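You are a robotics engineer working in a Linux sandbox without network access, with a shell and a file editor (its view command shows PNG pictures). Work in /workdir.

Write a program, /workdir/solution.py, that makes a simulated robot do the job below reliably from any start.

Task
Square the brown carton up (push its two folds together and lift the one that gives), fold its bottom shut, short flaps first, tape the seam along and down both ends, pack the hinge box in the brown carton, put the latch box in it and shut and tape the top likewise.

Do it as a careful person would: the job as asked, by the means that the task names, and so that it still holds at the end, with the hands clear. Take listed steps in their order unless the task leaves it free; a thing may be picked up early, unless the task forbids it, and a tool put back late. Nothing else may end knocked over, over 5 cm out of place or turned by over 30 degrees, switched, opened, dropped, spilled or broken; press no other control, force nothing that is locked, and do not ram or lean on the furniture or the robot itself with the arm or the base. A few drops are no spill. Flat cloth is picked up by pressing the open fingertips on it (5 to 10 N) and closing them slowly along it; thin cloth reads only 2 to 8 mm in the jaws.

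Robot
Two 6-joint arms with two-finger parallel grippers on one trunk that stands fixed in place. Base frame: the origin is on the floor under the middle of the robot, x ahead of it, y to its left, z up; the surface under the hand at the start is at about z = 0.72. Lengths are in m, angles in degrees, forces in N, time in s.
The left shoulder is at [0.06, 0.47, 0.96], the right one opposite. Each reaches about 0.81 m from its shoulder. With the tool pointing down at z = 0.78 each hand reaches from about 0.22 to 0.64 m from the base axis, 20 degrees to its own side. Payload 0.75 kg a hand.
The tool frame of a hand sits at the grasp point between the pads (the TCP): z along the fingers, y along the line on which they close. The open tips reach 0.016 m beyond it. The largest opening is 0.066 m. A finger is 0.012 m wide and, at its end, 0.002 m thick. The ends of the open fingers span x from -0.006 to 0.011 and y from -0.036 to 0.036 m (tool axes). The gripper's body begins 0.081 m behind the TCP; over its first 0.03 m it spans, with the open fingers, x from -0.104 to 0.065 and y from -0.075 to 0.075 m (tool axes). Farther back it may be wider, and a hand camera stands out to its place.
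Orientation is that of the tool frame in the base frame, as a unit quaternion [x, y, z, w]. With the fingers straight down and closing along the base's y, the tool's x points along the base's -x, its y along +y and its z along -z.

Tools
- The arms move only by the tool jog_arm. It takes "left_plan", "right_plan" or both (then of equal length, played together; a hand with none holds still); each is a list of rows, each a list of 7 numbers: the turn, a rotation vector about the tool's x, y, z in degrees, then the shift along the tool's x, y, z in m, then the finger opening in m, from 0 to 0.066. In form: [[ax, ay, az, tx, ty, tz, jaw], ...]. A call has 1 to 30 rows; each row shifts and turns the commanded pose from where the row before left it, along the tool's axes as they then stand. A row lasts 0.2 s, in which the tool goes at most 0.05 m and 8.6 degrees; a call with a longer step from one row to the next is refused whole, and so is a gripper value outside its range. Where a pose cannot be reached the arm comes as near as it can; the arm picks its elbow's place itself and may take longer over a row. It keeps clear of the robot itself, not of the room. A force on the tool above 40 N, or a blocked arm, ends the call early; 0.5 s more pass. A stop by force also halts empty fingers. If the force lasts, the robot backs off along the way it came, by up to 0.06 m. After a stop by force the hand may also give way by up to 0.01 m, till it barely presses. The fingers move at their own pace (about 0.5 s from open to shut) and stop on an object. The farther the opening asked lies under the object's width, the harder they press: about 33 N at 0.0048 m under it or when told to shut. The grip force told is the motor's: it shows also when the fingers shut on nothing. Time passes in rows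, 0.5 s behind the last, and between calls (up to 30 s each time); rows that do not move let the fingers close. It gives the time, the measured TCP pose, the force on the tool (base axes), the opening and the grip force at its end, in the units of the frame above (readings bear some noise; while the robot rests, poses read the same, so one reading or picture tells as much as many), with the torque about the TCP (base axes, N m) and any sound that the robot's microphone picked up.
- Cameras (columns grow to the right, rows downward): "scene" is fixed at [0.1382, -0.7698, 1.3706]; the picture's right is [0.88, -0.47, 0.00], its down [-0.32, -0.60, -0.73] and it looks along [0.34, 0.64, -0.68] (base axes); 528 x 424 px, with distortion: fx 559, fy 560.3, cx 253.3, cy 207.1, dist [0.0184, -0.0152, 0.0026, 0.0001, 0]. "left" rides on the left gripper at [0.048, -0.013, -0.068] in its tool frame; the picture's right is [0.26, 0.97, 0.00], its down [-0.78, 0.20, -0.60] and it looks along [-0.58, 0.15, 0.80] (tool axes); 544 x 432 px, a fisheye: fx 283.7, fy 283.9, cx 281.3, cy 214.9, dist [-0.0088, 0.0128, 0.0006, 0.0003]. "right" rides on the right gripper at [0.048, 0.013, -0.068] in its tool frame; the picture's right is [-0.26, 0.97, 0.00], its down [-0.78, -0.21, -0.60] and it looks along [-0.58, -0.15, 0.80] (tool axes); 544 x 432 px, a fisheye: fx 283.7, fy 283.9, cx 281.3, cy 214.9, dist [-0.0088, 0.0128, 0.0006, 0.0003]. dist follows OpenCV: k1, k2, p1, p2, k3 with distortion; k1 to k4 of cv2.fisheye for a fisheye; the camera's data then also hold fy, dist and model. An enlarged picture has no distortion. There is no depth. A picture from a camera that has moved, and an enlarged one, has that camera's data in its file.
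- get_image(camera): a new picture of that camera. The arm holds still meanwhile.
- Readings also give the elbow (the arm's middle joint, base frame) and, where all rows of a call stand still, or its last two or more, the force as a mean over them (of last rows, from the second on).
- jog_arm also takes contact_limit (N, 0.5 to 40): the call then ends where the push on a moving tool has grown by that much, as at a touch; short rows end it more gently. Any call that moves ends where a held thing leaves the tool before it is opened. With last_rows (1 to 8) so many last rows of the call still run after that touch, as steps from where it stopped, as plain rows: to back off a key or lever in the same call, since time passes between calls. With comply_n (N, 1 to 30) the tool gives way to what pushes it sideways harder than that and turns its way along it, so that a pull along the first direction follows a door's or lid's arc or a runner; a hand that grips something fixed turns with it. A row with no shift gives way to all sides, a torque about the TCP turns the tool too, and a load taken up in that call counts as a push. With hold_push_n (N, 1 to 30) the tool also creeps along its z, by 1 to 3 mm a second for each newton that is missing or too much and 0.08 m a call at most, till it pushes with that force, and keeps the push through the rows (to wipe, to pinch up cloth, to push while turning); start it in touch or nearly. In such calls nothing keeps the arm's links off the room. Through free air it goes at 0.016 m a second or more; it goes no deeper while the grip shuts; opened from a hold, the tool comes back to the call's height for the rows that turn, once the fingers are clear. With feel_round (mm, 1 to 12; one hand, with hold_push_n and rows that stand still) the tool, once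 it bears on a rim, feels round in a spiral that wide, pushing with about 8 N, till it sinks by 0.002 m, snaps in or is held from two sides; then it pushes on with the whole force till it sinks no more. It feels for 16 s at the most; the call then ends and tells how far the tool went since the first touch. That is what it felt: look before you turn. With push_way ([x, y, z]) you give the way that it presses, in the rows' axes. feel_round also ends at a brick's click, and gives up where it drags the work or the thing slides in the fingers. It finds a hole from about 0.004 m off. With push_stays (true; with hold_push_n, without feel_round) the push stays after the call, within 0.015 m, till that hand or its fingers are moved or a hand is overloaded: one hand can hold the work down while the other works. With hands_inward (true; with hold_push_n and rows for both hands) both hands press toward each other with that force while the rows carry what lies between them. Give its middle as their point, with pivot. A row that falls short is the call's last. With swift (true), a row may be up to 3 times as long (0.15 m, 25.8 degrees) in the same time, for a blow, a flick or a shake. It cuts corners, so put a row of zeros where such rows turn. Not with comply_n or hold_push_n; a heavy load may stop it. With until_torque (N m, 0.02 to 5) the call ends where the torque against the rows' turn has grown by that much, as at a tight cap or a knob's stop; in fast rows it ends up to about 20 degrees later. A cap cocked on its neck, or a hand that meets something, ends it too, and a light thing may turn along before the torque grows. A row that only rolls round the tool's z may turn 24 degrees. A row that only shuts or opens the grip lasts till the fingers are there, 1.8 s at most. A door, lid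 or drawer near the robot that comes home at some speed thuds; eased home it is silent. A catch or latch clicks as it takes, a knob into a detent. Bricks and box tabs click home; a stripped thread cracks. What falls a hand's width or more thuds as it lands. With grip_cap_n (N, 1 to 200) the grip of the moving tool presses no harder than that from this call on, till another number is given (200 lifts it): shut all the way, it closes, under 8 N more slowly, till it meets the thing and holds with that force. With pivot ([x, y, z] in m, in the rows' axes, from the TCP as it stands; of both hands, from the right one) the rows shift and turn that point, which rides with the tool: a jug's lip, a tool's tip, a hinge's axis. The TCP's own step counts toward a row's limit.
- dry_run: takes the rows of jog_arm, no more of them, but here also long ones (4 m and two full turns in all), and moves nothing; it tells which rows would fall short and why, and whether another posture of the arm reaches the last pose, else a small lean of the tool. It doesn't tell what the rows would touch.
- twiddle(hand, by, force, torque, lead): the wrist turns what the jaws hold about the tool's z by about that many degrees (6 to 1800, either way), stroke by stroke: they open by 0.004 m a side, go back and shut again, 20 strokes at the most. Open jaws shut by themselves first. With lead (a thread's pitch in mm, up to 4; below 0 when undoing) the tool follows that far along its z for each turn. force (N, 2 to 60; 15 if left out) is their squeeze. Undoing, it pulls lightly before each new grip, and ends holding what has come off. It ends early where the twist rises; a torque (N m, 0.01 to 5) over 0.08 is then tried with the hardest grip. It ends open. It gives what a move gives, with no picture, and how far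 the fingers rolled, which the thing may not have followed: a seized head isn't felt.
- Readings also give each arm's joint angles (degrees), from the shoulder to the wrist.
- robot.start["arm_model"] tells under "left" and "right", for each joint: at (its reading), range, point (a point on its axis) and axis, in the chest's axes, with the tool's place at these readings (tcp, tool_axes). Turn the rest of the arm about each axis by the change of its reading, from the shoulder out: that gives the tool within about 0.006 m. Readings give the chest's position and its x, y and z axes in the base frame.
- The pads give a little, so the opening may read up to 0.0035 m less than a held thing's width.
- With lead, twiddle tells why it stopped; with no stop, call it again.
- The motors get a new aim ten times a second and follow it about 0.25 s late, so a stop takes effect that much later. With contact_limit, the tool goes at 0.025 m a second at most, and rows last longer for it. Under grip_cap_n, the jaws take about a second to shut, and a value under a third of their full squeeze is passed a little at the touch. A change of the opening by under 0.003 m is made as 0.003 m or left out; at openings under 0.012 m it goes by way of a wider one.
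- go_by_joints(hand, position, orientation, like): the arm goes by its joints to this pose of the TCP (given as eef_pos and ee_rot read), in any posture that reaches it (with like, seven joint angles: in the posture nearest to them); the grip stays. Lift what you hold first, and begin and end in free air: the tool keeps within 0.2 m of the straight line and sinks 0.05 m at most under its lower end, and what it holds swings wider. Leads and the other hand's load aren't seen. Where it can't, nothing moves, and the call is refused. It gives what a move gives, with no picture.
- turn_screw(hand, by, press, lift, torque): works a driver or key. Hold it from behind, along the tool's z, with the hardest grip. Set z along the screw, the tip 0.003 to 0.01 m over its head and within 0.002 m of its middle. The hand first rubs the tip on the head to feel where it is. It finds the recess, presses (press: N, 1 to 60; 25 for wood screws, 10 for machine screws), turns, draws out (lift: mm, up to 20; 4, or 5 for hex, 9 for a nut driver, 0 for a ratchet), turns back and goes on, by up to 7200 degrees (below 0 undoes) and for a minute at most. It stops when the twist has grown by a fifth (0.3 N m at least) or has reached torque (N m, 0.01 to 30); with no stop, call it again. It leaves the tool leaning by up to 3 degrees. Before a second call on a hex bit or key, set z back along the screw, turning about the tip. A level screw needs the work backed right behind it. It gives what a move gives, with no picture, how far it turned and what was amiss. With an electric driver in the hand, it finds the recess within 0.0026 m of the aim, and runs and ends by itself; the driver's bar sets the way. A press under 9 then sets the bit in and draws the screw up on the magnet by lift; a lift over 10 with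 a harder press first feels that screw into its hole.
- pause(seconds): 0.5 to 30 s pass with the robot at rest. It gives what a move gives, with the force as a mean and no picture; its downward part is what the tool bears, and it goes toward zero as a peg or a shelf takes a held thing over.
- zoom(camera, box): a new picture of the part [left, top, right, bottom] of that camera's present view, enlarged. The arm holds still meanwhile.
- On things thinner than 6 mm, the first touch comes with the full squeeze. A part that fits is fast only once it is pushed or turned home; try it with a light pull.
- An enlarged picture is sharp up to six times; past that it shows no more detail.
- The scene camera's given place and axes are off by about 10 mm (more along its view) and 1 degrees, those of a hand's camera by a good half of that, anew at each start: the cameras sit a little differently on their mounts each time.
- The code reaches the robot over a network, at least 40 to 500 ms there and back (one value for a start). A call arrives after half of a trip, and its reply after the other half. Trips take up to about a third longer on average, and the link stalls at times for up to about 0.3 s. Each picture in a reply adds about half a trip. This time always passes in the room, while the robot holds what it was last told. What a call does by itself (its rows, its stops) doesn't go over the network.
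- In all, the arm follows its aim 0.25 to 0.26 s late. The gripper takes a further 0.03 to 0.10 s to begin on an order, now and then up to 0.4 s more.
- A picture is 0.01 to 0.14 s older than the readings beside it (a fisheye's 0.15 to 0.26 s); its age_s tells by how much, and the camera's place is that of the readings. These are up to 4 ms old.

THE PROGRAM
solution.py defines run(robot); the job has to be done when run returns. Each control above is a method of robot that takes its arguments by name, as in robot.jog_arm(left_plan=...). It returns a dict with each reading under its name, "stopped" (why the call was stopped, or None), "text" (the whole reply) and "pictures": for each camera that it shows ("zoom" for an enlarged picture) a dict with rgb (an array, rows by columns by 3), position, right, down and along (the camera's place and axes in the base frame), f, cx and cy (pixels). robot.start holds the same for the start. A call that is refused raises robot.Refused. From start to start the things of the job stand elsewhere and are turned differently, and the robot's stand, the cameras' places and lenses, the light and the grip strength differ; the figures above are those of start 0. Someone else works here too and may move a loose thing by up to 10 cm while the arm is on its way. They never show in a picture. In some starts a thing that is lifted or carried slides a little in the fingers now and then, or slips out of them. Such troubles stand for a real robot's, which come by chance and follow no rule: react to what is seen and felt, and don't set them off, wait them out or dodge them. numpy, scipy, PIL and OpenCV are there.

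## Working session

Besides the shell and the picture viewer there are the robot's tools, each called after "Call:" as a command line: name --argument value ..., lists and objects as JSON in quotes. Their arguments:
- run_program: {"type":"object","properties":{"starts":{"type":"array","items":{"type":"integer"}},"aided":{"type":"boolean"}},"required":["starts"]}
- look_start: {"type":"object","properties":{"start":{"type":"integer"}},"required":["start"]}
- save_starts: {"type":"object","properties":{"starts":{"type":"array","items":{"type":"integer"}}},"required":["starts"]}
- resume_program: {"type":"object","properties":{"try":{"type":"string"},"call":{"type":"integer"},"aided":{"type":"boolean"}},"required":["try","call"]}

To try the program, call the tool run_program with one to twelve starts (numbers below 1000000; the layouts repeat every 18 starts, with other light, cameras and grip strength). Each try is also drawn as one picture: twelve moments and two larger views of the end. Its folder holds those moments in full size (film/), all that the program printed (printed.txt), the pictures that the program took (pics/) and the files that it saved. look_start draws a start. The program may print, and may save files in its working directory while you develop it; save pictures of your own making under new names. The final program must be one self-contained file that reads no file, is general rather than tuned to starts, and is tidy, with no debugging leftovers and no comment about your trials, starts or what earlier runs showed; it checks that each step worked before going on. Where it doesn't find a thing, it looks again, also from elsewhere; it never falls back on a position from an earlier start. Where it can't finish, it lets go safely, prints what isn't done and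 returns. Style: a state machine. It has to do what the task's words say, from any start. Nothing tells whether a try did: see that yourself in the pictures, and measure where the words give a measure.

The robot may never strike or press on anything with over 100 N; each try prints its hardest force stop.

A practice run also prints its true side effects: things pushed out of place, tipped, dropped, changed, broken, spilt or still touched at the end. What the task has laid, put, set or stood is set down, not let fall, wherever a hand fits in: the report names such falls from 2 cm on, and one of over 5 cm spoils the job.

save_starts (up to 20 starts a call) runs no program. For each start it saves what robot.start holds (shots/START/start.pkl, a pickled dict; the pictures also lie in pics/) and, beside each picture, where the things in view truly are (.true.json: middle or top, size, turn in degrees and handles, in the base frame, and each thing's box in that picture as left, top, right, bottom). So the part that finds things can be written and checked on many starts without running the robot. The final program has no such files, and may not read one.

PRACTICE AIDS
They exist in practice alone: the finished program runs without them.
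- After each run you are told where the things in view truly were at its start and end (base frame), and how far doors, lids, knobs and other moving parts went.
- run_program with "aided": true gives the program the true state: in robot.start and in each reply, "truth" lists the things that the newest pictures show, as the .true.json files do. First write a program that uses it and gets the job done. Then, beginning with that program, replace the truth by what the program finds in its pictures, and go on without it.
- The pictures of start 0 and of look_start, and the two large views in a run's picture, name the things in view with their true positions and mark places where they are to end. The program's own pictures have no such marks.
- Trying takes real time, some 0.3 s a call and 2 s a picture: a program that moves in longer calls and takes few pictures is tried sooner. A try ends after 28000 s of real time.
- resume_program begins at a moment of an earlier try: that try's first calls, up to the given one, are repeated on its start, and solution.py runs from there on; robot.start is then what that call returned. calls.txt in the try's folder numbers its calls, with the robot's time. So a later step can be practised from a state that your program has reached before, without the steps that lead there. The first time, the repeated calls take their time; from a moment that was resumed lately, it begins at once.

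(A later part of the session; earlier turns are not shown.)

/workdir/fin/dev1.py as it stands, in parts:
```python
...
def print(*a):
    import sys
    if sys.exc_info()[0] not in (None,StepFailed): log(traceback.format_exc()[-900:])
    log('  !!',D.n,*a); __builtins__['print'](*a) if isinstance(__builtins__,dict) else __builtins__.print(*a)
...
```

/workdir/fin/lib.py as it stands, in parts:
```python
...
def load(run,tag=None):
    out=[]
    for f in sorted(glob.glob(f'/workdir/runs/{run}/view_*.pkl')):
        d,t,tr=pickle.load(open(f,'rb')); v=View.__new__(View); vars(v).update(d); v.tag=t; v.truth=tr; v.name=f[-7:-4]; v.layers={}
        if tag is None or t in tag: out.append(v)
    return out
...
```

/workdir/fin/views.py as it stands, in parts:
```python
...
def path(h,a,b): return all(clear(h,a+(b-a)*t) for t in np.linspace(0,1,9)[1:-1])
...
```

Call:
run_program --starts '[110,111,112,113,114,115,116,117,118,119]'

```text
start 110: the program ran to its end; ended at 1121 s after 499 calls; force stops 0; side effects: none; picture: runs/097_start110/film.png
truly, at the start (base frame, m): brown carton middle [0.417, -0.069, 0.722], turned -63.0 degrees; hinge box middle [0.287, 0.151, 0.734], turned -122.0 degrees; brown carton inside top [0.382, -0.087, 0.798], turned -63.0 degrees; latch box middle [0.49, 0.174, 0.737], turned 62.0 degrees; brown carton back bottom flap middle [0.412, -0.241, 0.731], turned to 0.0 degrees (shut 90.0, open 0.0); brown carton front bottom flap middle [0.343, -0.108, 0.722], turned to 0.0 degrees (shut 90.0, open 0.0); brown carton back wall middle [0.486, -0.202, 0.731], turned to 178.0 degrees (shut 90.0, open 0.0); brown carton left bottom flap middle [0.33, -0.075, 0.728], turned to 0.0 degrees (shut 90.0,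 open 0.0); brown carton left wall middle [0.401, -0.038, 0.728], turned to 2.0 degrees (shut 90.0, open 0.0); brown carton back top flap middle [0.561, -0.164, 0.731], turned to 0.0 degrees (shut 90.0, open 0.0); brown carton front top flap middle [0.492, -0.031, 0.722], turned to 0.0 degrees (shut 90.0, open 0.0); brown carton left top flap middle [0.472, -0.001, 0.728], turned to 0.0 degrees (shut 90.0, open 0.0); red tape gun middle [0.501, -0.4, 0.749], turned 3.0 degrees; leaflet middle [0.733, -0.05, 0.853], turned -82.0 degrees
truly, at the end (base frame, m): brown carton middle [0.41, -0.082, 0.767], turned -48.0 degrees; brown carton right top flap middle [0.403, -0.188, 0.809], turned to 90.0 degrees (shut 90.0, open 0.0); red tape gun middle [0.502, -0.403, 0.749], turned 3.0 degrees; brown carton right wall middle [0.428, -0.216, 0.767], turned to 90.0 degrees (shut 90.0, open 0.0); brown carton back top flap middle [0.325, -0.159, 0.813], turned to 90.2 degrees (shut 90.0, open 0.0); brown carton back wall middle [0.296, -0.185, 0.767], turned to 90.0 degrees (shut 90.0, open 0.0); brown carton front top flap middle [0.382, -0.108, 0.813], turned to 90.3 degrees (shut 90.0, open 0.0); brown carton left top flap middle [0.304, -0.079, 0.809], turned to 90.0 degrees (shut 90.0, open 0.0); brown carton left wall middle [0.278, -0.051, 0.767], turned to 90.0 degrees (shut 90.0, open 0.0)
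truly, parts that move: brown carton back bottom flap turns from 90 (shut) to 0 (open) degrees: 0 at the start, -49 to 90.9 on the way, 90 at the end; brown carton front bottom flap turns from 90 (shut) to 0 (open) degrees: 0 at the start, -41.5 to 90.9 on the way, 90 at the end; brown carton back wall turns from 90 (shut) to 0 (open) degrees: 178 at the start, 45 to 178 on the way, 90 at the end; brown carton left bottom flap turns from 90 (shut) to 0 (open) degrees: 0 at the start, 0 to 144.4 on the way, 89.7 at the end; brown carton left wall turns from 90 (shut) to 0 (open) degrees: 2 at the start, 2 to 135 on the way, 90 at the end; brown carton back top flap turns from 90 (shut) to 0 (open) degrees: 0 at the start, -78.2 to 91 on the way, 90.2 at the end; brown carton front top flap turns from 90 (shut) to 0 (open) degrees: 0 at the start, -75.4 to 91 on the way, 90.3 at the end; brown carton left top flap turns from 90 (shut) to 0 (open) degrees: 0 at the start, 0 to 144.6 on the way, 90 at the end
While packing the boxes: the latch box is not where it was.

start 111: the program ran to its end; ended at 1210 s after 487 calls; force stops 0; side effects: none; picture: runs/097_start111/film.png
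truly, at the start (base frame, m): brown carton middle [0.406, -0.204, 0.722], turned -82.0 degrees; hinge box middle [0.35, 0.049, 0.734], turned 33.0 degrees; brown carton inside top [0.367, -0.21, 0.798], turned -82.0 degrees; latch box middle [0.494, 0.136, 0.737], turned -133.0 degrees; brown carton back wall middle [0.428, -0.353, 0.731], turned to 178.0 degrees (shut 90.0, open 0.0); brown carton back top flap middle [0.511, -0.34, 0.731], turned to 0.0 degrees (shut 90.0, open 0.0); brown carton back bottom flap middle [0.345, -0.365, 0.731], turned to 0.0 degrees (shut 90.0, open 0.0); brown carton front top flap middle [0.489, -0.192, 0.722], turned to 0.0 degrees (shut 90.0, open 0.0); red tape gun middle [0.422, -0.61, 0.749], turned -9.0 degrees; brown carton front bottom flap middle [0.323, -0.217, 0.722], turned to 0.0 degrees (shut 90.0, open 0.0); brown carton left wall middle [0.401, -0.17, 0.728], turned to 2.0 degrees (shut 90.0, open 0.0); leaflet middle [0.702, -0.236, 0.853], turned -101.0 degrees; brown carton left top flap middle [0.48, -0.158, 0.728], turned to 0.0 degrees (shut 90.0, open 0.0); brown carton left bottom flap middle [0.322, -0.181, 0.728], turned to 0.0 degrees (shut 90.0, open 0.0)
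truly, at the end (base frame, m): brown carton middle [0.412, -0.082, 0.767], turned -47.0 degrees; brown carton right top flap middle [0.406, -0.188, 0.809], turned to 90.0 degrees (shut 90.0, open 0.0); brown carton right wall middle [0.432, -0.216, 0.767], turned to 89.8 degrees (shut 90.0, open 0.0); brown carton back top flap middle [0.327, -0.161, 0.813], turned to 90.1 degrees (shut 90.0, open 0.0); brown carton back wall middle [0.3, -0.187, 0.767], turned to 90.2 degrees (shut 90.0, open 0.0); red tape gun middle [0.422, -0.612, 0.749], turned -8.0 degrees; brown carton front top flap middle [0.384, -0.108, 0.813], turned to 90.3 degrees (shut 90.0, open 0.0); brown carton left top flap middle [0.305, -0.08, 0.809], turned to 90.0 degrees (shut 90.0, open 0.0); leaflet middle [0.702, -0.236, 0.853], turned -101.0 degrees; brown carton left wall middle [0.279, -0.052, 0.767], turned to 89.8 degrees (shut 90.0, open 0.0)
truly, parts that move: brown carton back wall turns from 90 (shut) to 0 (open) degrees: 178 at the start, 45 to 178 on the way, 90.2 at the end; brown carton back top flap turns from 90 (shut) to 0 (open) degrees: 0 at the start, -77.2 to 90.9 on the way, 90.1 at the end; brown carton back bottom flap turns from 90 (shut) to 0 (open) degrees: 0 at the start, -51.6 to 90.8 on the way, 90 at the end; brown carton front top flap turns from 90 (shut) to 0 (open) degrees: 0 at the start, -77 to 90.9 on the way, 90.3 at the end; brown carton front bottom flap turns from 90 (shut) to 0 (open) degrees: 0 at the start, -42.3 to 90.7 on the way, 90 at the end; brown carton left wall turns from 90 (shut) to 0 (open) degrees: 2 at the start, 2 to 135 on the way, 89.8 at the end; brown carton left top flap turns from 90 (shut) to 0 (open) degrees: 0 at the start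, 0 to 144.5 on the way, 90 at the end; brown carton left bottom flap turns from 90 (shut) to 0 (open) degrees: 0 at the start, 0 to 144.1 on the way, 89.7 at the end
While taping the seam: the arm was stopped: stopped in row 5 (right hand): the held thing left the tool; the commanded pose is now the measured one.

start 112: the program ran to its end; ended at 1064 s after 473 calls; force stops 0; side effects: none; picture: runs/097_start112/film.png
truly, at the start (base frame, m): brown carton middle [0.32, -0.135, 0.722], turned -90.0 degrees; hinge box middle [0.289, 0.209, 0.734], turned 125.0 degrees; brown carton inside top [0.28, -0.135, 0.798], turned -90.0 degrees; latch box middle [0.476, 0.156, 0.737], turned -110.0 degrees; brown carton left wall middle [0.32, -0.1, 0.728], turned to 2.0 degrees (shut 90.0, open 0.0); brown carton left top flap middle [0.4, -0.1, 0.728], turned to 0.0 degrees (shut 90.0, open 0.0); brown carton left bottom flap middle [0.24, -0.1, 0.728], turned to 0.0 degrees (shut 90.0, open 0.0); brown carton back top flap middle [0.404, -0.285, 0.731], turned to 0.0 degrees (shut 90.0, open 0.0); brown carton back wall middle [0.32, -0.285, 0.731], turned to 178.0 degrees (shut 90.0, open 0.0); brown carton front top flap middle [0.404, -0.135, 0.722], turned to 0.0 degrees (shut 90.0, open 0.0); brown carton right top flap middle [0.4, -0.32, 0.724], turned to -0.0 degrees (shut 90.0, open 0.0); brown carton right wall middle [0.32, -0.32, 0.724], turned to 2.0 degrees (shut 90.0, open 0.0); brown carton back bottom flap middle [0.236, -0.285, 0.731], turned to 0.0 degrees (shut 90.0, open 0.0); brown carton front bottom flap middle [0.236, -0.135, 0.722], turned to 0.0 degrees (shut 90.0, open 0.0); brown carton right bottom flap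 middle [0.24, -0.32, 0.724], turned to -0.0 degrees (shut 90.0, open 0.0); leaflet middle [0.699, -0.21, 0.853], turned -90.0 degrees
truly, at the end (base frame, m): brown carton middle [0.414, -0.073, 0.767], turned -46.0 degrees; brown carton right top flap middle [0.41, -0.18, 0.809], turned to 90.0 degrees (shut 90.0, open 0.0); red tape gun middle [0.356, -0.555, 0.749], turned 10.0 degrees; brown carton right wall middle [0.436, -0.207, 0.767], turned to 89.8 degrees (shut 90.0, open 0.0); brown carton back top flap middle [0.331, -0.154, 0.813], turned to 90.2 degrees (shut 90.0, open 0.0); brown carton back wall middle [0.303, -0.18, 0.767], turned to 90.2 degrees (shut 90.0, open 0.0); brown carton front top flap middle [0.386, -0.1, 0.813], turned to 90.3 degrees (shut 90.0, open 0.0); brown carton left top flap middle [0.307, -0.074, 0.809], turned to 90.0 degrees (shut 90.0, open 0.0); leaflet middle [0.699, -0.21, 0.853], turned -90.0 degrees; brown carton left wall middle [0.281, -0.046, 0.767], turned to 89.8 degrees (shut 90.0, open 0.0)
truly, parts that move: brown carton left wall turns from 90 (shut) to 0 (open) degrees: 2 at the start, 2 to 135 on the way, 89.8 at the end; brown carton left top flap turns from 90 (shut) to 0 (open) degrees: 0 at the start, 0 to 144.2 on the way, 90 at the end; brown carton left bottom flap turns from 90 (shut) to 0 (open) degrees: 0 at the start, 0 to 144 on the way, 89.7 at the end; brown carton back top flap turns from 90 (shut) to 0 (open) degrees: 0 at the start, -78.1 to 91.1 on the way, 90.2 at the end; brown carton back wall turns from 90 (shut) to 0 (open) degrees: 178 at the start, 45 to 178 on the way, 90.2 at the end; brown carton front top flap turns from 90 (shut) to 0 (open) degrees: 0 at the start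, -77.3 to 91.1 on the way, 90.3 at the end; brown carton right top flap turns from 90 (shut) to 0 (open) degrees: -0 at the start, -0 to 143.9 on the way, 90 at the end; brown carton right wall turns from 90 (shut) to 0 (open) degrees: 2 at the start, 2 to 135 on the way, 89.8 at the end
While packing the boxes: the arm was stopped: stopped in row 5 (left hand): the held thing left the tool; the commanded pose is now the measured one.

start 113: the program ran to its end; ended at 1093 s after 459 calls; force stops 0; side effects: none; picture: runs/097_start113/film.png
truly, at the start (base frame, m): brown carton middle [0.37, -0.135, 0.722], turned -90.0 degrees; hinge box middle [0.294, 0.056, 0.734], turned -35.0 degrees; brown carton inside top [0.33, -0.135, 0.798], turned -90.0 degrees; latch box middle [0.285, 0.203, 0.737], turned -126.0 degrees; brown carton back wall middle [0.37, -0.285, 0.731], turned to 178.0 degrees (shut 90.0, open 0.0); brown carton back top flap middle [0.454, -0.285, 0.731], turned to 0.0 degrees (shut 90.0, open 0.0); brown carton back bottom flap middle [0.286, -0.285, 0.731], turned to 0.0 degrees (shut 90.0, open 0.0); brown carton front top flap middle [0.454, -0.135, 0.722], turned to 0.0 degrees (shut 90.0, open 0.0); brown carton left wall middle [0.37, -0.1, 0.728], turned to 2.0 degrees (shut 90.0, open 0.0); brown carton front bottom flap middle [0.286, -0.135, 0.722], turned to 0.0 degrees (shut 90.0, open 0.0); brown carton left top flap middle [0.45, -0.1, 0.728], turned to 0.0 degrees (shut 90.0, open 0.0); brown carton left bottom flap middle [0.29, -0.1, 0.728], turned to 0.0 degrees (shut 90.0, open 0.0); red tape gun middle [0.404, -0.556, 0.749], turned 10.0 degrees; leaflet middle [0.749, -0.21, 0.853],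 turned -90.0 degrees
truly, at the end (base frame, m): brown carton middle [0.415, -0.079, 0.767], turned -47.0 degrees; brown carton right top flap middle [0.409, -0.186, 0.809], turned to 90.0 degrees (shut 90.0, open 0.0); red tape gun middle [0.401, -0.557, 0.749], turned 11.0 degrees; brown carton right wall middle [0.435, -0.213, 0.767], turned to 89.9 degrees (shut 90.0, open 0.0); brown carton back top flap middle [0.331, -0.158, 0.813], turned to 90.1 degrees (shut 90.0, open 0.0); brown carton back wall middle [0.303, -0.185, 0.767], turned to 90.1 degrees (shut 90.0, open 0.0); brown carton front top flap middle [0.387, -0.105, 0.813], turned to 90.3 degrees (shut 90.0, open 0.0); brown carton left top flap middle [0.308, -0.078, 0.809], turned to 90.0 degrees (shut 90.0, open 0.0); brown carton left wall middle [0.282, -0.05, 0.767], turned to 89.9 degrees (shut 90.0, open 0.0)
truly, parts that move: brown carton back wall turns from 90 (shut) to 0 (open) degrees: 178 at the start, 45 to 178 on the way, 90.1 at the end; brown carton back top flap turns from 90 (shut) to 0 (open) degrees: 0 at the start, -76.6 to 91 on the way, 90.1 at the end; brown carton back bottom flap turns from 90 (shut) to 0 (open) degrees: 0 at the start, -50.2 to 90.7 on the way, 90 at the end; brown carton front top flap turns from 90 (shut) to 0 (open) degrees: 0 at the start, -77.7 to 91 on the way, 90.3 at the end; brown carton left wall turns from 90 (shut) to 0 (open) degrees: 2 at the start, 2 to 135 on the way, 89.9 at the end; brown carton front bottom flap turns from 90 (shut) to 0 (open) degrees: 0 at the start, -41.2 to 90.6 on the way, 90 at the end; brown carton left top flap turns from 90 (shut) to 0 (open) degrees: 0 at the start, 0 to 144.4 on the way, 90 at the end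; brown carton left bottom flap turns from 90 (shut) to 0 (open) degrees: 0 at the start, 0 to 144.4 on the way, 89.7 at the end

start 114: the program ran to its end; ended at 1018 s after 475 calls; force stops 0; side effects: none; picture: runs/097_start114/film.png
truly, at the start (base frame, m): brown carton middle [0.42, -0.185, 0.722], turned -90.0 degrees; hinge box middle [0.41, 0.122, 0.734], turned 110.0 degrees; brown carton inside top [0.38, -0.185, 0.798], turned -90.0 degrees; latch box middle [0.557, 0.009, 0.737], turned 130.0 degrees; brown carton back wall middle [0.42, -0.335, 0.731], turned to 178.0 degrees (shut 90.0, open 0.0); brown carton back top flap middle [0.504, -0.335, 0.731], turned to 0.0 degrees (shut 90.0, open 0.0); brown carton right wall middle [0.42, -0.37, 0.724], turned to 2.0 degrees (shut 90.0, open 0.0); brown carton right top flap middle [0.5, -0.37, 0.724], turned to -0.0 degrees (shut 90.0, open 0.0); brown carton back bottom flap middle [0.336, -0.335, 0.731], turned to 0.0 degrees (shut 90.0, open 0.0); brown carton right bottom flap middle [0.34, -0.37, 0.724], turned to -0.0 degrees (shut 90.0, open 0.0); brown carton front top flap middle [0.504, -0.185, 0.722], turned to 0.0 degrees (shut 90.0, open 0.0); brown carton left bottom flap middle [0.34, -0.15, 0.728], turned to 0.0 degrees (shut 90.0, open 0.0); brown carton left wall middle [0.42, -0.15, 0.728], turned to 2.0 degrees (shut 90.0, open 0.0); brown carton left top flap middle [0.5, -0.15, 0.728], turned to 0.0 degrees (shut 90.0, open 0.0); brown carton front bottom flap middle [0.336, -0.185, 0.722], turned to 0.0 degrees (shut 90.0, open 0.0); red tape gun middle [0.454, -0.606, 0.749], turned 10.0 degrees
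truly, at the end (base frame, m): brown carton middle [0.414, -0.078, 0.767], turned -47.0 degrees; brown carton right top flap middle [0.408, -0.185, 0.809], turned to 90.0 degrees (shut 90.0, open 0.0); brown carton right wall middle [0.434, -0.213, 0.767], turned to 89.7 degrees (shut 90.0, open 0.0); brown carton back top flap middle [0.33, -0.157, 0.813], turned to 90.2 degrees (shut 90.0, open 0.0); brown carton back wall middle [0.302, -0.183, 0.767], turned to 90.3 degrees (shut 90.0, open 0.0); red tape gun middle [0.451, -0.605, 0.749], turned 11.0 degrees; brown carton front top flap middle [0.386, -0.104, 0.813], turned to 90.3 degrees (shut 90.0, open 0.0); brown carton left top flap middle [0.308, -0.077, 0.809], turned to 90.0 degrees (shut 90.0, open 0.0); brown carton left wall middle [0.281, -0.049, 0.767], turned to 89.7 degrees (shut 90.0, open 0.0)
truly, parts that move: brown carton back wall turns from 90 (shut) to 0 (open) degrees: 178 at the start, 45 to 178 on the way, 90.3 at the end; brown carton back top flap turns from 90 (shut) to 0 (open) degrees: 0 at the start, -75.9 to 90.9 on the way, 90.2 at the end; brown carton right wall turns from 90 (shut) to 0 (open) degrees: 2 at the start, 2 to 135 on the way, 89.7 at the end; brown carton right top flap turns from 90 (shut) to 0 (open) degrees: -0 at the start, -0 to 144.2 on the way, 90 at the end; brown carton back bottom flap turns from 90 (shut) to 0 (open) degrees: 0 at the start, -51.1 to 90.8 on the way, 90 at the end; brown carton right bottom flap turns from 90 (shut) to 0 (open) degrees: -0 at the start, -0 to 144.2 on the way, 89.7 at the end; brown carton front top flap turns from 90 (shut) to 0 (open) degrees: 0 at the start, -77.1 to 91 on the way, 90.3 at the end; brown carton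 left bottom flap turns from 90 (shut) to 0 (open) degrees: 0 at the start, 0 to 144.4 on the way, 89.7 at the end
While making room: the arm was stopped: stopped in row 4 (left hand): the held thing left the tool; the commanded pose is now the measured one.

start 115: the program ran to its end; ended at 1015 s after 461 calls; force stops 0; side effects: none; picture: runs/097_start115/film.png
truly, at the start (base frame, m): brown carton middle [0.456, -0.15, 0.722], turned -89.0 degrees; hinge box middle [0.353, 0.098, 0.734], turned 70.0 degrees; brown carton inside top [0.416, -0.151, 0.798], turned -89.0 degrees; latch box middle [0.459, 0.125, 0.737], turned 69.0 degrees; brown carton front bottom flap middle [0.372, -0.152, 0.722], turned to 0.0 degrees (shut 90.0, open 0.0); brown carton left bottom flap middle [0.376, -0.116, 0.728], turned to 0.0 degrees (shut 90.0, open 0.0); brown carton back bottom flap middle [0.375, -0.301, 0.731], turned to 0.0 degrees (shut 90.0, open 0.0); brown carton left wall middle [0.455, -0.115, 0.728], turned to 2.0 degrees (shut 90.0, open 0.0); brown carton back wall middle [0.458, -0.3, 0.731], turned to 178.0 degrees (shut 90.0, open 0.0); brown carton left top flap middle [0.535, -0.114, 0.728], turned to 0.0 degrees (shut 90.0, open 0.0); brown carton front top flap middle [0.54, -0.149, 0.722], turned to 0.0 degrees (shut 90.0, open 0.0); brown carton back top flap middle [0.542, -0.299, 0.731], turned to 0.0 degrees (shut 90.0, open 0.0); leaflet middle [0.731, -0.306, 0.853], turned -92.0 degrees
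truly, at the end (base frame, m): brown carton middle [0.411, -0.086, 0.767], turned -47.0 degrees; brown carton right top flap middle [0.405, -0.192, 0.809], turned to 90.0 degrees (shut 90.0, open 0.0); brown carton back top flap middle [0.326, -0.164, 0.813], turned to 90.2 degrees (shut 90.0, open 0.0); brown carton right wall middle [0.431, -0.22, 0.767], turned to 90.0 degrees (shut 90.0, open 0.0); red tape gun middle [0.375, -0.583, 0.749], turned 20.0 degrees; brown carton back wall middle [0.298, -0.19, 0.767], turned to 90.0 degrees (shut 90.0, open 0.0); brown carton front top flap middle [0.383, -0.112, 0.813], turned to 90.3 degrees (shut 90.0, open 0.0); brown carton left top flap middle [0.304, -0.084, 0.809], turned to 90.0 degrees (shut 90.0, open 0.0); brown carton left wall middle [0.278, -0.056, 0.767], turned to 90.0 degrees (shut 90.0, open 0.0); leaflet middle [0.731, -0.306, 0.853], turned -92.0 degrees
truly, parts that move: brown carton front bottom flap turns from 90 (shut) to 0 (open) degrees: 0 at the start, -44.9 to 90.7 on the way, 90 at the end; brown carton left bottom flap turns from 90 (shut) to 0 (open) degrees: 0 at the start, 0 to 144.3 on the way, 89.7 at the end; brown carton back bottom flap turns from 90 (shut) to 0 (open) degrees: 0 at the start, -47.7 to 90.7 on the way, 90 at the end; brown carton left wall turns from 90 (shut) to 0 (open) degrees: 2 at the start, 2 to 135 on the way, 90 at the end; brown carton back wall turns from 90 (shut) to 0 (open) degrees: 178 at the start, 45 to 178 on the way, 90 at the end; brown carton left top flap turns from 90 (shut) to 0 (open) degrees: 0 at the start, 0 to 144.2 on the way, 90 at the end; brown carton front top flap turns from 90 (shut) to 0 (open) degrees: 0 at the start, -78.9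 to 91 on the way, 90.3 at the end; brown carton back top flap turns from 90 (shut) to 0 (open) degrees: 0 at the start, -78 to 91 on the way, 90.2 at the end

start 116: the program ran to its end; ended at 1022 s after 498 calls; force stops 0; side effects: none; picture: runs/097_start116/film.png
truly, at the start (base frame, m): brown carton middle [0.419, -0.008, 0.722], turned -69.0 degrees; hinge box middle [0.316, 0.32, 0.734], turned 80.0 degrees; brown carton inside top [0.382, -0.022, 0.798], turned -69.0 degrees; latch box middle [0.416, 0.204, 0.737], turned -90.0 degrees; brown carton front bottom flap middle [0.341, -0.038, 0.722], turned to 0.0 degrees (shut 90.0, open 0.0); brown carton left bottom flap middle [0.332, -0.004, 0.728], turned to 0.0 degrees (shut 90.0, open 0.0); brown carton back bottom flap middle [0.396, -0.178, 0.731], turned to 0.0 degrees (shut 90.0, open 0.0); brown carton left wall middle [0.406, 0.025, 0.728], turned to 2.0 degrees (shut 90.0, open 0.0); brown carton back wall middle [0.474, -0.147, 0.731], turned to 178.0 degrees (shut 90.0, open 0.0); brown carton left top flap middle [0.481, 0.054, 0.728], turned to 0.0 degrees (shut 90.0, open 0.0); brown carton front top flap middle [0.497, 0.023, 0.722], turned to 0.0 degrees (shut 90.0, open 0.0); brown carton back top flap middle [0.552, -0.117, 0.731], turned to 0.0 degrees (shut 90.0, open 0.0); folding rule middle [0.78, 0.36, 0.737], turned -92.0 degrees; leaflet middle [0.737, -0.093, 0.853], turned -86.0 degrees
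truly, at the end (base frame, m): brown carton middle [0.418, -0.088, 0.767], turned -48.0 degrees; red tape gun middle [0.369, -0.465, 0.749], turned 24.0 degrees; brown carton right top flap middle [0.41, -0.194, 0.809], turned to 90.0 degrees (shut 90.0, open 0.0); brown carton right wall middle [0.435, -0.222, 0.767], turned to 89.8 degrees (shut 90.0, open 0.0); brown carton back top flap middle [0.332, -0.165, 0.813], turned to 90.1 degrees (shut 90.0, open 0.0); brown carton back wall middle [0.303, -0.19, 0.767], turned to 90.2 degrees (shut 90.0, open 0.0); brown carton front top flap middle [0.389, -0.113, 0.813], turned to 90.3 degrees (shut 90.0, open 0.0); brown carton back bottom flap middle [0.332, -0.165, 0.722], turned to 90.0 degrees (shut 90.0, open 0.0); brown carton left top flap middle [0.311, -0.084, 0.809], turned to 90.0 degrees (shut 90.0, open 0.0); brown carton left wall middle [0.286, -0.056, 0.767], turned to 89.8 degrees (shut 90.0, open 0.0)
truly, parts that move: brown carton front bottom flap turns from 90 (shut) to 0 (open) degrees: 0 at the start, -42.1 to 90.8 on the way, 90 at the end; brown carton left bottom flap turns from 90 (shut) to 0 (open) degrees: 0 at the start, 0 to 144.5 on the way, 89.7 at the end; brown carton back bottom flap turns from 90 (shut) to 0 (open) degrees: 0 at the start, -51.1 to 90.8 on the way, 90 at the end; brown carton left wall turns from 90 (shut) to 0 (open) degrees: 2 at the start, 2 to 135 on the way, 89.8 at the end; brown carton back wall turns from 90 (shut) to 0 (open) degrees: 178 at the start, 45 to 178 on the way, 90.2 at the end; brown carton left top flap turns from 90 (shut) to 0 (open) degrees: 0 at the start, 0 to 144.5 on the way, 90 at the end; brown carton front top flap turns from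 90 (shut) to 0 (open) degrees: 0 at the start, -78.7 to 90.9 on the way, 90.3 at the end; brown carton back top flap turns from 90 (shut) to 0 (open) degrees: 0 at the start, -76.7 to 90.9 on the way, 90.1 at the end
While packing the boxes: the hinge box is not where it was.

start 117: the program ran to its end; ended at 974 s after 460 calls; force stops 0; side effects: none; picture: runs/097_start117/film.png
truly, at the start (base frame, m): brown carton middle [0.378, -0.147, 0.722], turned -77.0 degrees; hinge box middle [0.401, 0.041, 0.734], turned 64.0 degrees; brown carton inside top [0.34, -0.155, 0.798], turned -77.0 degrees; latch box middle [0.523, 0.062, 0.737], turned -109.0 degrees; brown carton back wall middle [0.411, -0.293, 0.731], turned to 178.0 degrees (shut 90.0, open 0.0); brown carton back bottom flap middle [0.329, -0.311, 0.731], turned to 0.0 degrees (shut 90.0, open 0.0); brown carton back top flap middle [0.493, -0.275, 0.731], turned to 0.0 degrees (shut 90.0, open 0.0); brown carton front bottom flap middle [0.297, -0.165, 0.722], turned to 0.0 degrees (shut 90.0, open 0.0); brown carton left top flap middle [0.449, -0.095, 0.728], turned to 0.0 degrees (shut 90.0, open 0.0); brown carton left wall middle [0.371, -0.112, 0.728], turned to 2.0 degrees (shut 90.0, open 0.0); brown carton front top flap middle [0.46, -0.128, 0.722], turned to 0.0 degrees (shut 90.0, open 0.0); brown carton left bottom flap middle [0.293, -0.13, 0.728], turned to 0.0 degrees (shut 90.0, open 0.0); leaflet middle [0.751, -0.267, 0.853], turned -91.0 degrees; red tape gun middle [0.42, -0.63, 0.749], turned 7.0 degrees
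truly, at the end (base frame, m): brown carton middle [0.414, -0.083, 0.767], turned -47.0 degrees; brown carton right top flap middle [0.409, -0.189, 0.809], turned to 90.0 degrees (shut 90.0, open 0.0); brown carton right wall middle [0.435, -0.217, 0.767], turned to 89.9 degrees (shut 90.0, open 0.0); brown carton back top flap middle [0.33, -0.162, 0.813], turned to 90.2 degrees (shut 90.0, open 0.0); brown carton back wall middle [0.302, -0.188, 0.767], turned to 90.1 degrees (shut 90.0, open 0.0); red tape gun middle [0.417, -0.63, 0.749], turned 8.0 degrees; brown carton front top flap middle [0.386, -0.109, 0.813], turned to 90.3 degrees (shut 90.0, open 0.0); brown carton left top flap middle [0.307, -0.082, 0.809], turned to 90.0 degrees (shut 90.0, open 0.0); brown carton left wall middle [0.281, -0.054, 0.767], turned to 89.9 degrees (shut 90.0, open 0.0); leaflet middle [0.751, -0.267, 0.853], turned -91.0 degrees
truly, parts that move: brown carton back wall turns from 90 (shut) to 0 (open) degrees: 178 at the start, 45 to 178 on the way, 90.1 at the end; brown carton back bottom flap turns from 90 (shut) to 0 (open) degrees: 0 at the start, -48.4 to 90.6 on the way, 90 at the end; brown carton back top flap turns from 90 (shut) to 0 (open) degrees: 0 at the start, -76.7 to 90.9 on the way, 90.2 at the end; brown carton front bottom flap turns from 90 (shut) to 0 (open) degrees: 0 at the start, -44.3 to 90.6 on the way, 90 at the end; brown carton left top flap turns from 90 (shut) to 0 (open) degrees: 0 at the start, 0 to 144.5 on the way, 90 at the end; brown carton left wall turns from 90 (shut) to 0 (open) degrees: 2 at the start, 2 to 135 on the way, 89.9 at the end; brown carton front top flap turns from 90 (shut) to 0 (open) degrees: 0 at the start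, -78 to 90.9 on the way, 90.3 at the end; brown carton left bottom flap turns from 90 (shut) to 0 (open) degrees: 0 at the start, 0 to 144.2 on the way, 89.7 at the end

start 118: the program ran to its end; ended at 1080 s after 526 calls; force stops 0; side effects: none; picture: runs/097_start118/film.png
truly, at the start (base frame, m): brown carton middle [0.312, -0.051, 0.722], turned -81.0 degrees; hinge box middle [0.292, 0.144, 0.734], turned 69.0 degrees; brown carton inside top [0.273, -0.058, 0.798], turned -81.0 degrees; latch box middle [0.577, 0.053, 0.737], turned -109.0 degrees; brown carton back top flap middle [0.418, -0.187, 0.731], turned to 0.0 degrees (shut 90.0, open 0.0); brown carton back wall middle [0.335, -0.2, 0.731], turned to 178.0 degrees (shut 90.0, open 0.0); brown carton left top flap middle [0.386, -0.004, 0.728], turned to 0.0 degrees (shut 90.0, open 0.0); brown carton back bottom flap middle [0.252, -0.212, 0.731], turned to 0.0 degrees (shut 90.0, open 0.0); brown carton front top flap middle [0.395, -0.038, 0.722], turned to 0.0 degrees (shut 90.0, open 0.0); brown carton left wall middle [0.307, -0.017, 0.728], turned to 2.0 degrees (shut 90.0, open 0.0); brown carton left bottom flap middle [0.228, -0.029, 0.728], turned to 0.0 degrees (shut 90.0, open 0.0); brown carton front bottom flap middle [0.229, -0.064, 0.722], turned to 0.0 degrees (shut 90.0, open 0.0); leaflet middle [0.716, -0.256, 0.853], turned -89.0 degrees
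truly, at the end (base frame, m): brown carton middle [0.415, -0.088, 0.767], turned -47.0 degrees; brown carton right top flap middle [0.408, -0.194, 0.809], turned to 90.0 degrees (shut 90.0, open 0.0); brown carton right wall middle [0.433, -0.222, 0.767], turned to 90.1 degrees (shut 90.0, open 0.0); brown carton back top flap middle [0.329, -0.165, 0.813], turned to 90.2 degrees (shut 90.0, open 0.0); red tape gun middle [0.422, -0.59, 0.749], turned 1.0 degrees; brown carton back wall middle [0.301, -0.191, 0.767], turned to 89.9 degrees (shut 90.0, open 0.0); brown carton front top flap middle [0.387, -0.113, 0.813], turned to 90.3 degrees (shut 90.0, open 0.0); brown carton left top flap middle [0.308, -0.085, 0.809], turned to 90.0 degrees (shut 90.0, open 0.0); leaflet middle [0.716, -0.256, 0.853], turned -89.0 degrees; brown carton left wall middle [0.282, -0.057, 0.767], turned to 90.1 degrees (shut 90.0, open 0.0)
truly, parts that move: brown carton back top flap turns from 90 (shut) to 0 (open) degrees: 0 at the start, -76.6 to 91 on the way, 90.2 at the end; brown carton back wall turns from 90 (shut) to 0 (open) degrees: 178 at the start, 45 to 178 on the way, 89.9 at the end; brown carton left top flap turns from 90 (shut) to 0 (open) degrees: 0 at the start, 0 to 144.1 on the way, 90 at the end; brown carton back bottom flap turns from 90 (shut) to 0 (open) degrees: 0 at the start, -49 to 90.7 on the way, 90 at the end; brown carton front top flap turns from 90 (shut) to 0 (open) degrees: 0 at the start, -76.1 to 91 on the way, 90.3 at the end; brown carton left wall turns from 90 (shut) to 0 (open) degrees: 2 at the start, 2 to 135 on the way, 90.1 at the end; brown carton left bottom flap turns from 90 (shut) to 0 (open) degrees: 0 at the start, 0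 to 144.4 on the way, 89.7 at the end; brown carton front bottom flap turns from 90 (shut) to 0 (open) degrees: 0 at the start, -41.7 to 90.7 on the way, 90 at the end

start 119: the program ran to its end; ended at 1132 s after 467 calls; force stops 0; side effects: none; picture: runs/097_start119/film.png
truly, at the start (base frame, m): brown carton middle [0.274, -0.051, 0.722], turned -81.0 degrees; hinge box middle [0.229, 0.2, 0.734], turned 72.0 degrees; brown carton inside top [0.235, -0.057, 0.798], turned -81.0 degrees; latch box middle [0.402, 0.185, 0.737], turned -114.0 degrees; brown carton back top flap middle [0.38, -0.186, 0.731], turned to 0.0 degrees (shut 90.0, open 0.0); brown carton front top flap middle [0.357, -0.038, 0.722], turned to 0.0 degrees (shut 90.0, open 0.0); brown carton back wall middle [0.298, -0.199, 0.731], turned to 178.0 degrees (shut 90.0, open 0.0); brown carton left top flap middle [0.348, -0.004, 0.728], turned to 0.0 degrees (shut 90.0, open 0.0); brown carton left wall middle [0.269, -0.016, 0.728], turned to 2.0 degrees (shut 90.0, open 0.0); brown carton back bottom flap middle [0.215, -0.212, 0.731], turned to 0.0 degrees (shut 90.0, open 0.0); brown carton front bottom flap middle [0.192, -0.064, 0.722], turned to 0.0 degrees (shut 90.0, open 0.0); brown carton left bottom flap middle [0.19, -0.029, 0.728], turned to 0.0 degrees (shut 90.0, open 0.0); leaflet middle [0.694, -0.255, 0.853], turned -97.0 degrees
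truly, at the end (base frame, m): brown carton middle [0.414, -0.082, 0.767], turned -48.0 degrees; red tape gun middle [0.377, -0.518, 0.749], turned 36.0 degrees; brown carton right top flap middle [0.407, -0.189, 0.809], turned to 90.0 degrees (shut 90.0, open 0.0); brown carton right wall middle [0.433, -0.217, 0.767], turned to 89.8 degrees (shut 90.0, open 0.0); brown carton back top flap middle [0.329, -0.16, 0.813], turned to 90.2 degrees (shut 90.0, open 0.0); brown carton back wall middle [0.301, -0.186, 0.767], turned to 90.2 degrees (shut 90.0, open 0.0); brown carton front top flap middle [0.386, -0.108, 0.813], turned to 90.3 degrees (shut 90.0, open 0.0); brown carton left top flap middle [0.308, -0.08, 0.809], turned to 90.0 degrees (shut 90.0, open 0.0); leaflet middle [0.694, -0.255, 0.853], turned -97.0 degrees; brown carton left wall middle [0.282, -0.052, 0.767], turned to 89.8 degrees (shut 90.0, open 0.0)
truly, parts that move: brown carton back top flap turns from 90 (shut) to 0 (open) degrees: 0 at the start, -77.3 to 90.9 on the way, 90.2 at the end; brown carton front top flap turns from 90 (shut) to 0 (open) degrees: 0 at the start, -77.7 to 90.9 on the way, 90.3 at the end; brown carton back wall turns from 90 (shut) to 0 (open) degrees: 178 at the start, 45 to 178 on the way, 90.2 at the end; brown carton left top flap turns from 90 (shut) to 0 (open) degrees: 0 at the start, 0 to 144.1 on the way, 90 at the end; brown carton left wall turns from 90 (shut) to 0 (open) degrees: 2 at the start, 2 to 135 on the way, 89.8 at the end; brown carton back bottom flap turns from 90 (shut) to 0 (open) degrees: 0 at the start, -52.6 to 90.7 on the way, 90 at the end; brown carton front bottom flap turns from 90 (shut) to 0 (open) degrees: 0 at the start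, -41.3 to 90.7 on the way, 90 at the end; brown carton left bottom flap turns from 90 (shut) to 0 (open) degrees: 0 at the start, 0 to 144.2 on the way, 89.7 at the end
While making room: the latch box is not where it was.
```

View /workdir/runs/097_start110/film.png

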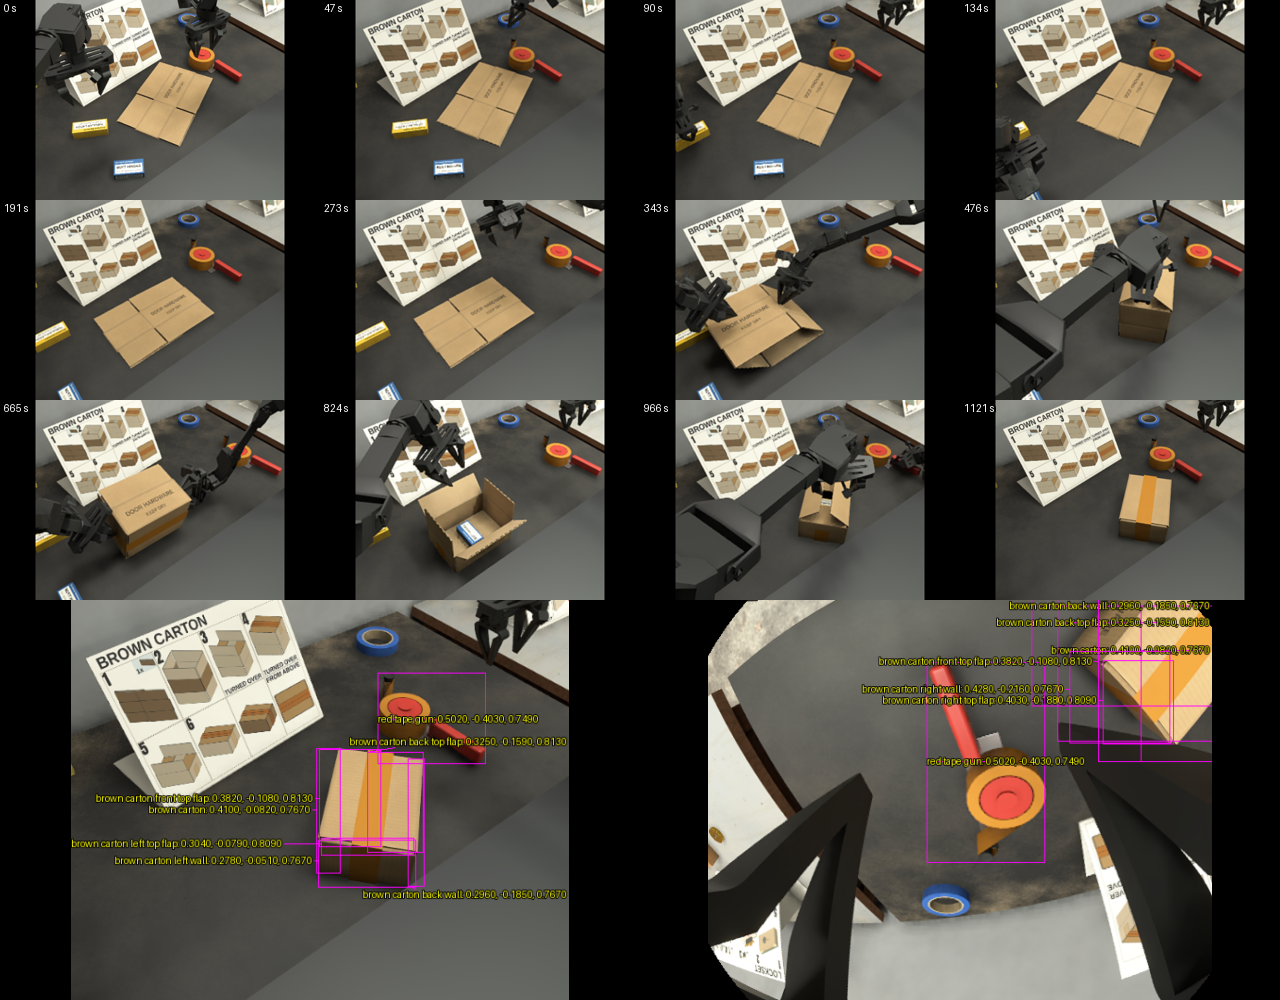

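```bash
cd /workdir/runs/097_start111; ls; ls film; ls pics | wc -l; ls pics | tail -30 | tr '\n' ' '; tail -5 calls.txt | cut -c1-200; cat printed.txt
```

```text
calls.txt
film
film.png
pics
printed.txt
solution.py
00_0s.png
01_42s.png
02_95s.png
03_141s.png
04_196s.png
05_276s.png
06_435s.png
07_604s.png
08_744s.png
09_870s.png
10_1076s.png
11_1210s.png
212
452_left.json 452_left.png 453_right.json 453_right.png 464_left.json 464_left.png 465_right.json 465_right.png 469_right.json 469_right.png 471_right.json 471_right.png 474_right.json 474_right.png 477_right.json 477_right.png 481_right.json 481_right.png 527_left.json 527_left.png 528_right.json 528_right.png 531_right.json 531_right.png 533_right.json 533_right.png 536_right.json 536_right.png 545_right.json 545_right.png 483 1200.4 s jog_arm
484 1202.9 s jog_arm
485 1205.8 s jog_arm
486 1206.3 s get_image
487 1210.2 s jog_arm
While taping the seam: the arm was stopped: stopped in row 5 (right hand): the held thing left the tool; the commanded pose is now the measured one.
```

```bash
cd /workdir/fin; export OMP_NUM_THREADS=1; cat /workdir/runs/097_start111/pics/527_left.json | tr -d '\n ' | cut -c1-700; echo; cat > chk.py <<'E'
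import sys,glob,json,os,cv2,numpy as np
def crop(f,pt,half=0.165,S=300):
    j=json.load(open(f[:-4]+'.json')); im=cv2.imread(f)
    P=np.array(j['position']); R=np.array([j['right'],j['down'],j['along']])
    z=np.array(pt)-P; d=np.linalg.norm(z); z/=d; x=np.cross(z,[0,0,1.]); x/=np.linalg.norm(x); y=np.cross(z,x)
    u,v=np.meshgrid(np.linspace(-half,half,S),np.linspace(-half,half,S)*0.8)
    D=(z*d+u[...,None]*x+v[...,None]*y)@R.T
    r=np.hypot(D[...,0],D[...,1]); th=np.arctan2(r,D[...,2]); k=j['dist']; td=th*(1+k[0]*th**2+k[1]*th**4+k[2]*th**6+k[3]*th**8)
    mx=(j.get('fx',j.get('f'))*td*D[...,0]/r+j['cx']).astype('f4'); my=(j['fy']*td*D[...,1]/r+j['cy']).astype('f4')
    o=cv2.resize(cv2.remap(im,mx,my,cv2.INTER_CUBIC),(S,int(S*0.8)))
    o=(255*(o/255.)**0.8).astype('u1')
    cv2.putText(o,os.path.basename(f)[:-4],(3,14),0,0.45,(255,255,255),1); return o
rows=[]
for run in sys.argv[2:]:
    fs=sorted(glob.glob(f'/workdir/runs/{run}/pics/*.png')); fs=[f for f in fs if 'scene' not in f]
    n=[int(os.path.basename(f).split('_')[0]) for f in fs]; h=[f[-8:-4]=='left' for f in fs]
    pairs=[i for i in range(len(fs)-1) if h[i] and not h[i+1] and n[i+1]==n[i]+1 and n[i]>60]
    after=[i for i in pairs if not h[i-1] and not h[i-2] and n[i]-n[i-1]>35 and i-2 not in pairs]
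    packed=[i for i in pairs if h[i-1] and h[i-2] and i>after[0]]
    T=(0.355,-0.13,0.80); F=(0.345,0.03,0.78)
    b,t,p=after[0],after[-1],packed[-1]
    row=np.hstack([crop(fs[b],T),crop(fs[b+1],T),crop(fs[p+1],F),crop(fs[t],T),crop(fs[t+1],T)])
    cv2.putText(row,run[4:],(3,232),0,0.6,(0,255,255),2); rows.append(row); print(run,[n[i] for i in after],[n[i] for i in packed])
cv2.imwrite(sys.argv[1],np.vstack(rows))
E
python3 chk.py /tmp/c1.png 097_start11{0,1,2,3,4}; python3 chk.py /tmp/c2.png 097_start11{5,6,7,8,9}
```

```text
{"position":[0.1659,0.0015,1.0668],"right":[0.4087,0.8917,-0.1947],"down":[0.5645,-0.0793,0.8217],"along":[0.7173,-0.4457,-0.5357],"f":283.7,"cx":281.3,"cy":214.9,"fy":283.9,"dist":[-0.0088,0.0128,0.0006,0.0003],"model":"fisheye","age_s":0.216}

097_start110 [312, 536] [374, 390, 443]
097_start111 [345, 527] [405, 430]
097_start112 [304, 508] [365, 385, 414]
097_start113 [310, 495] [372, 398]
097_start114 [329, 510] [390, 415]
097_start115 [310, 496] [372, 397]
097_start116 [305, 532] [358, 410, 435]
097_start117 [309, 495] [371, 397]
097_start118 [308, 489, 563] [368, 393]
097_start119 [322, 503] [383, 409]
```

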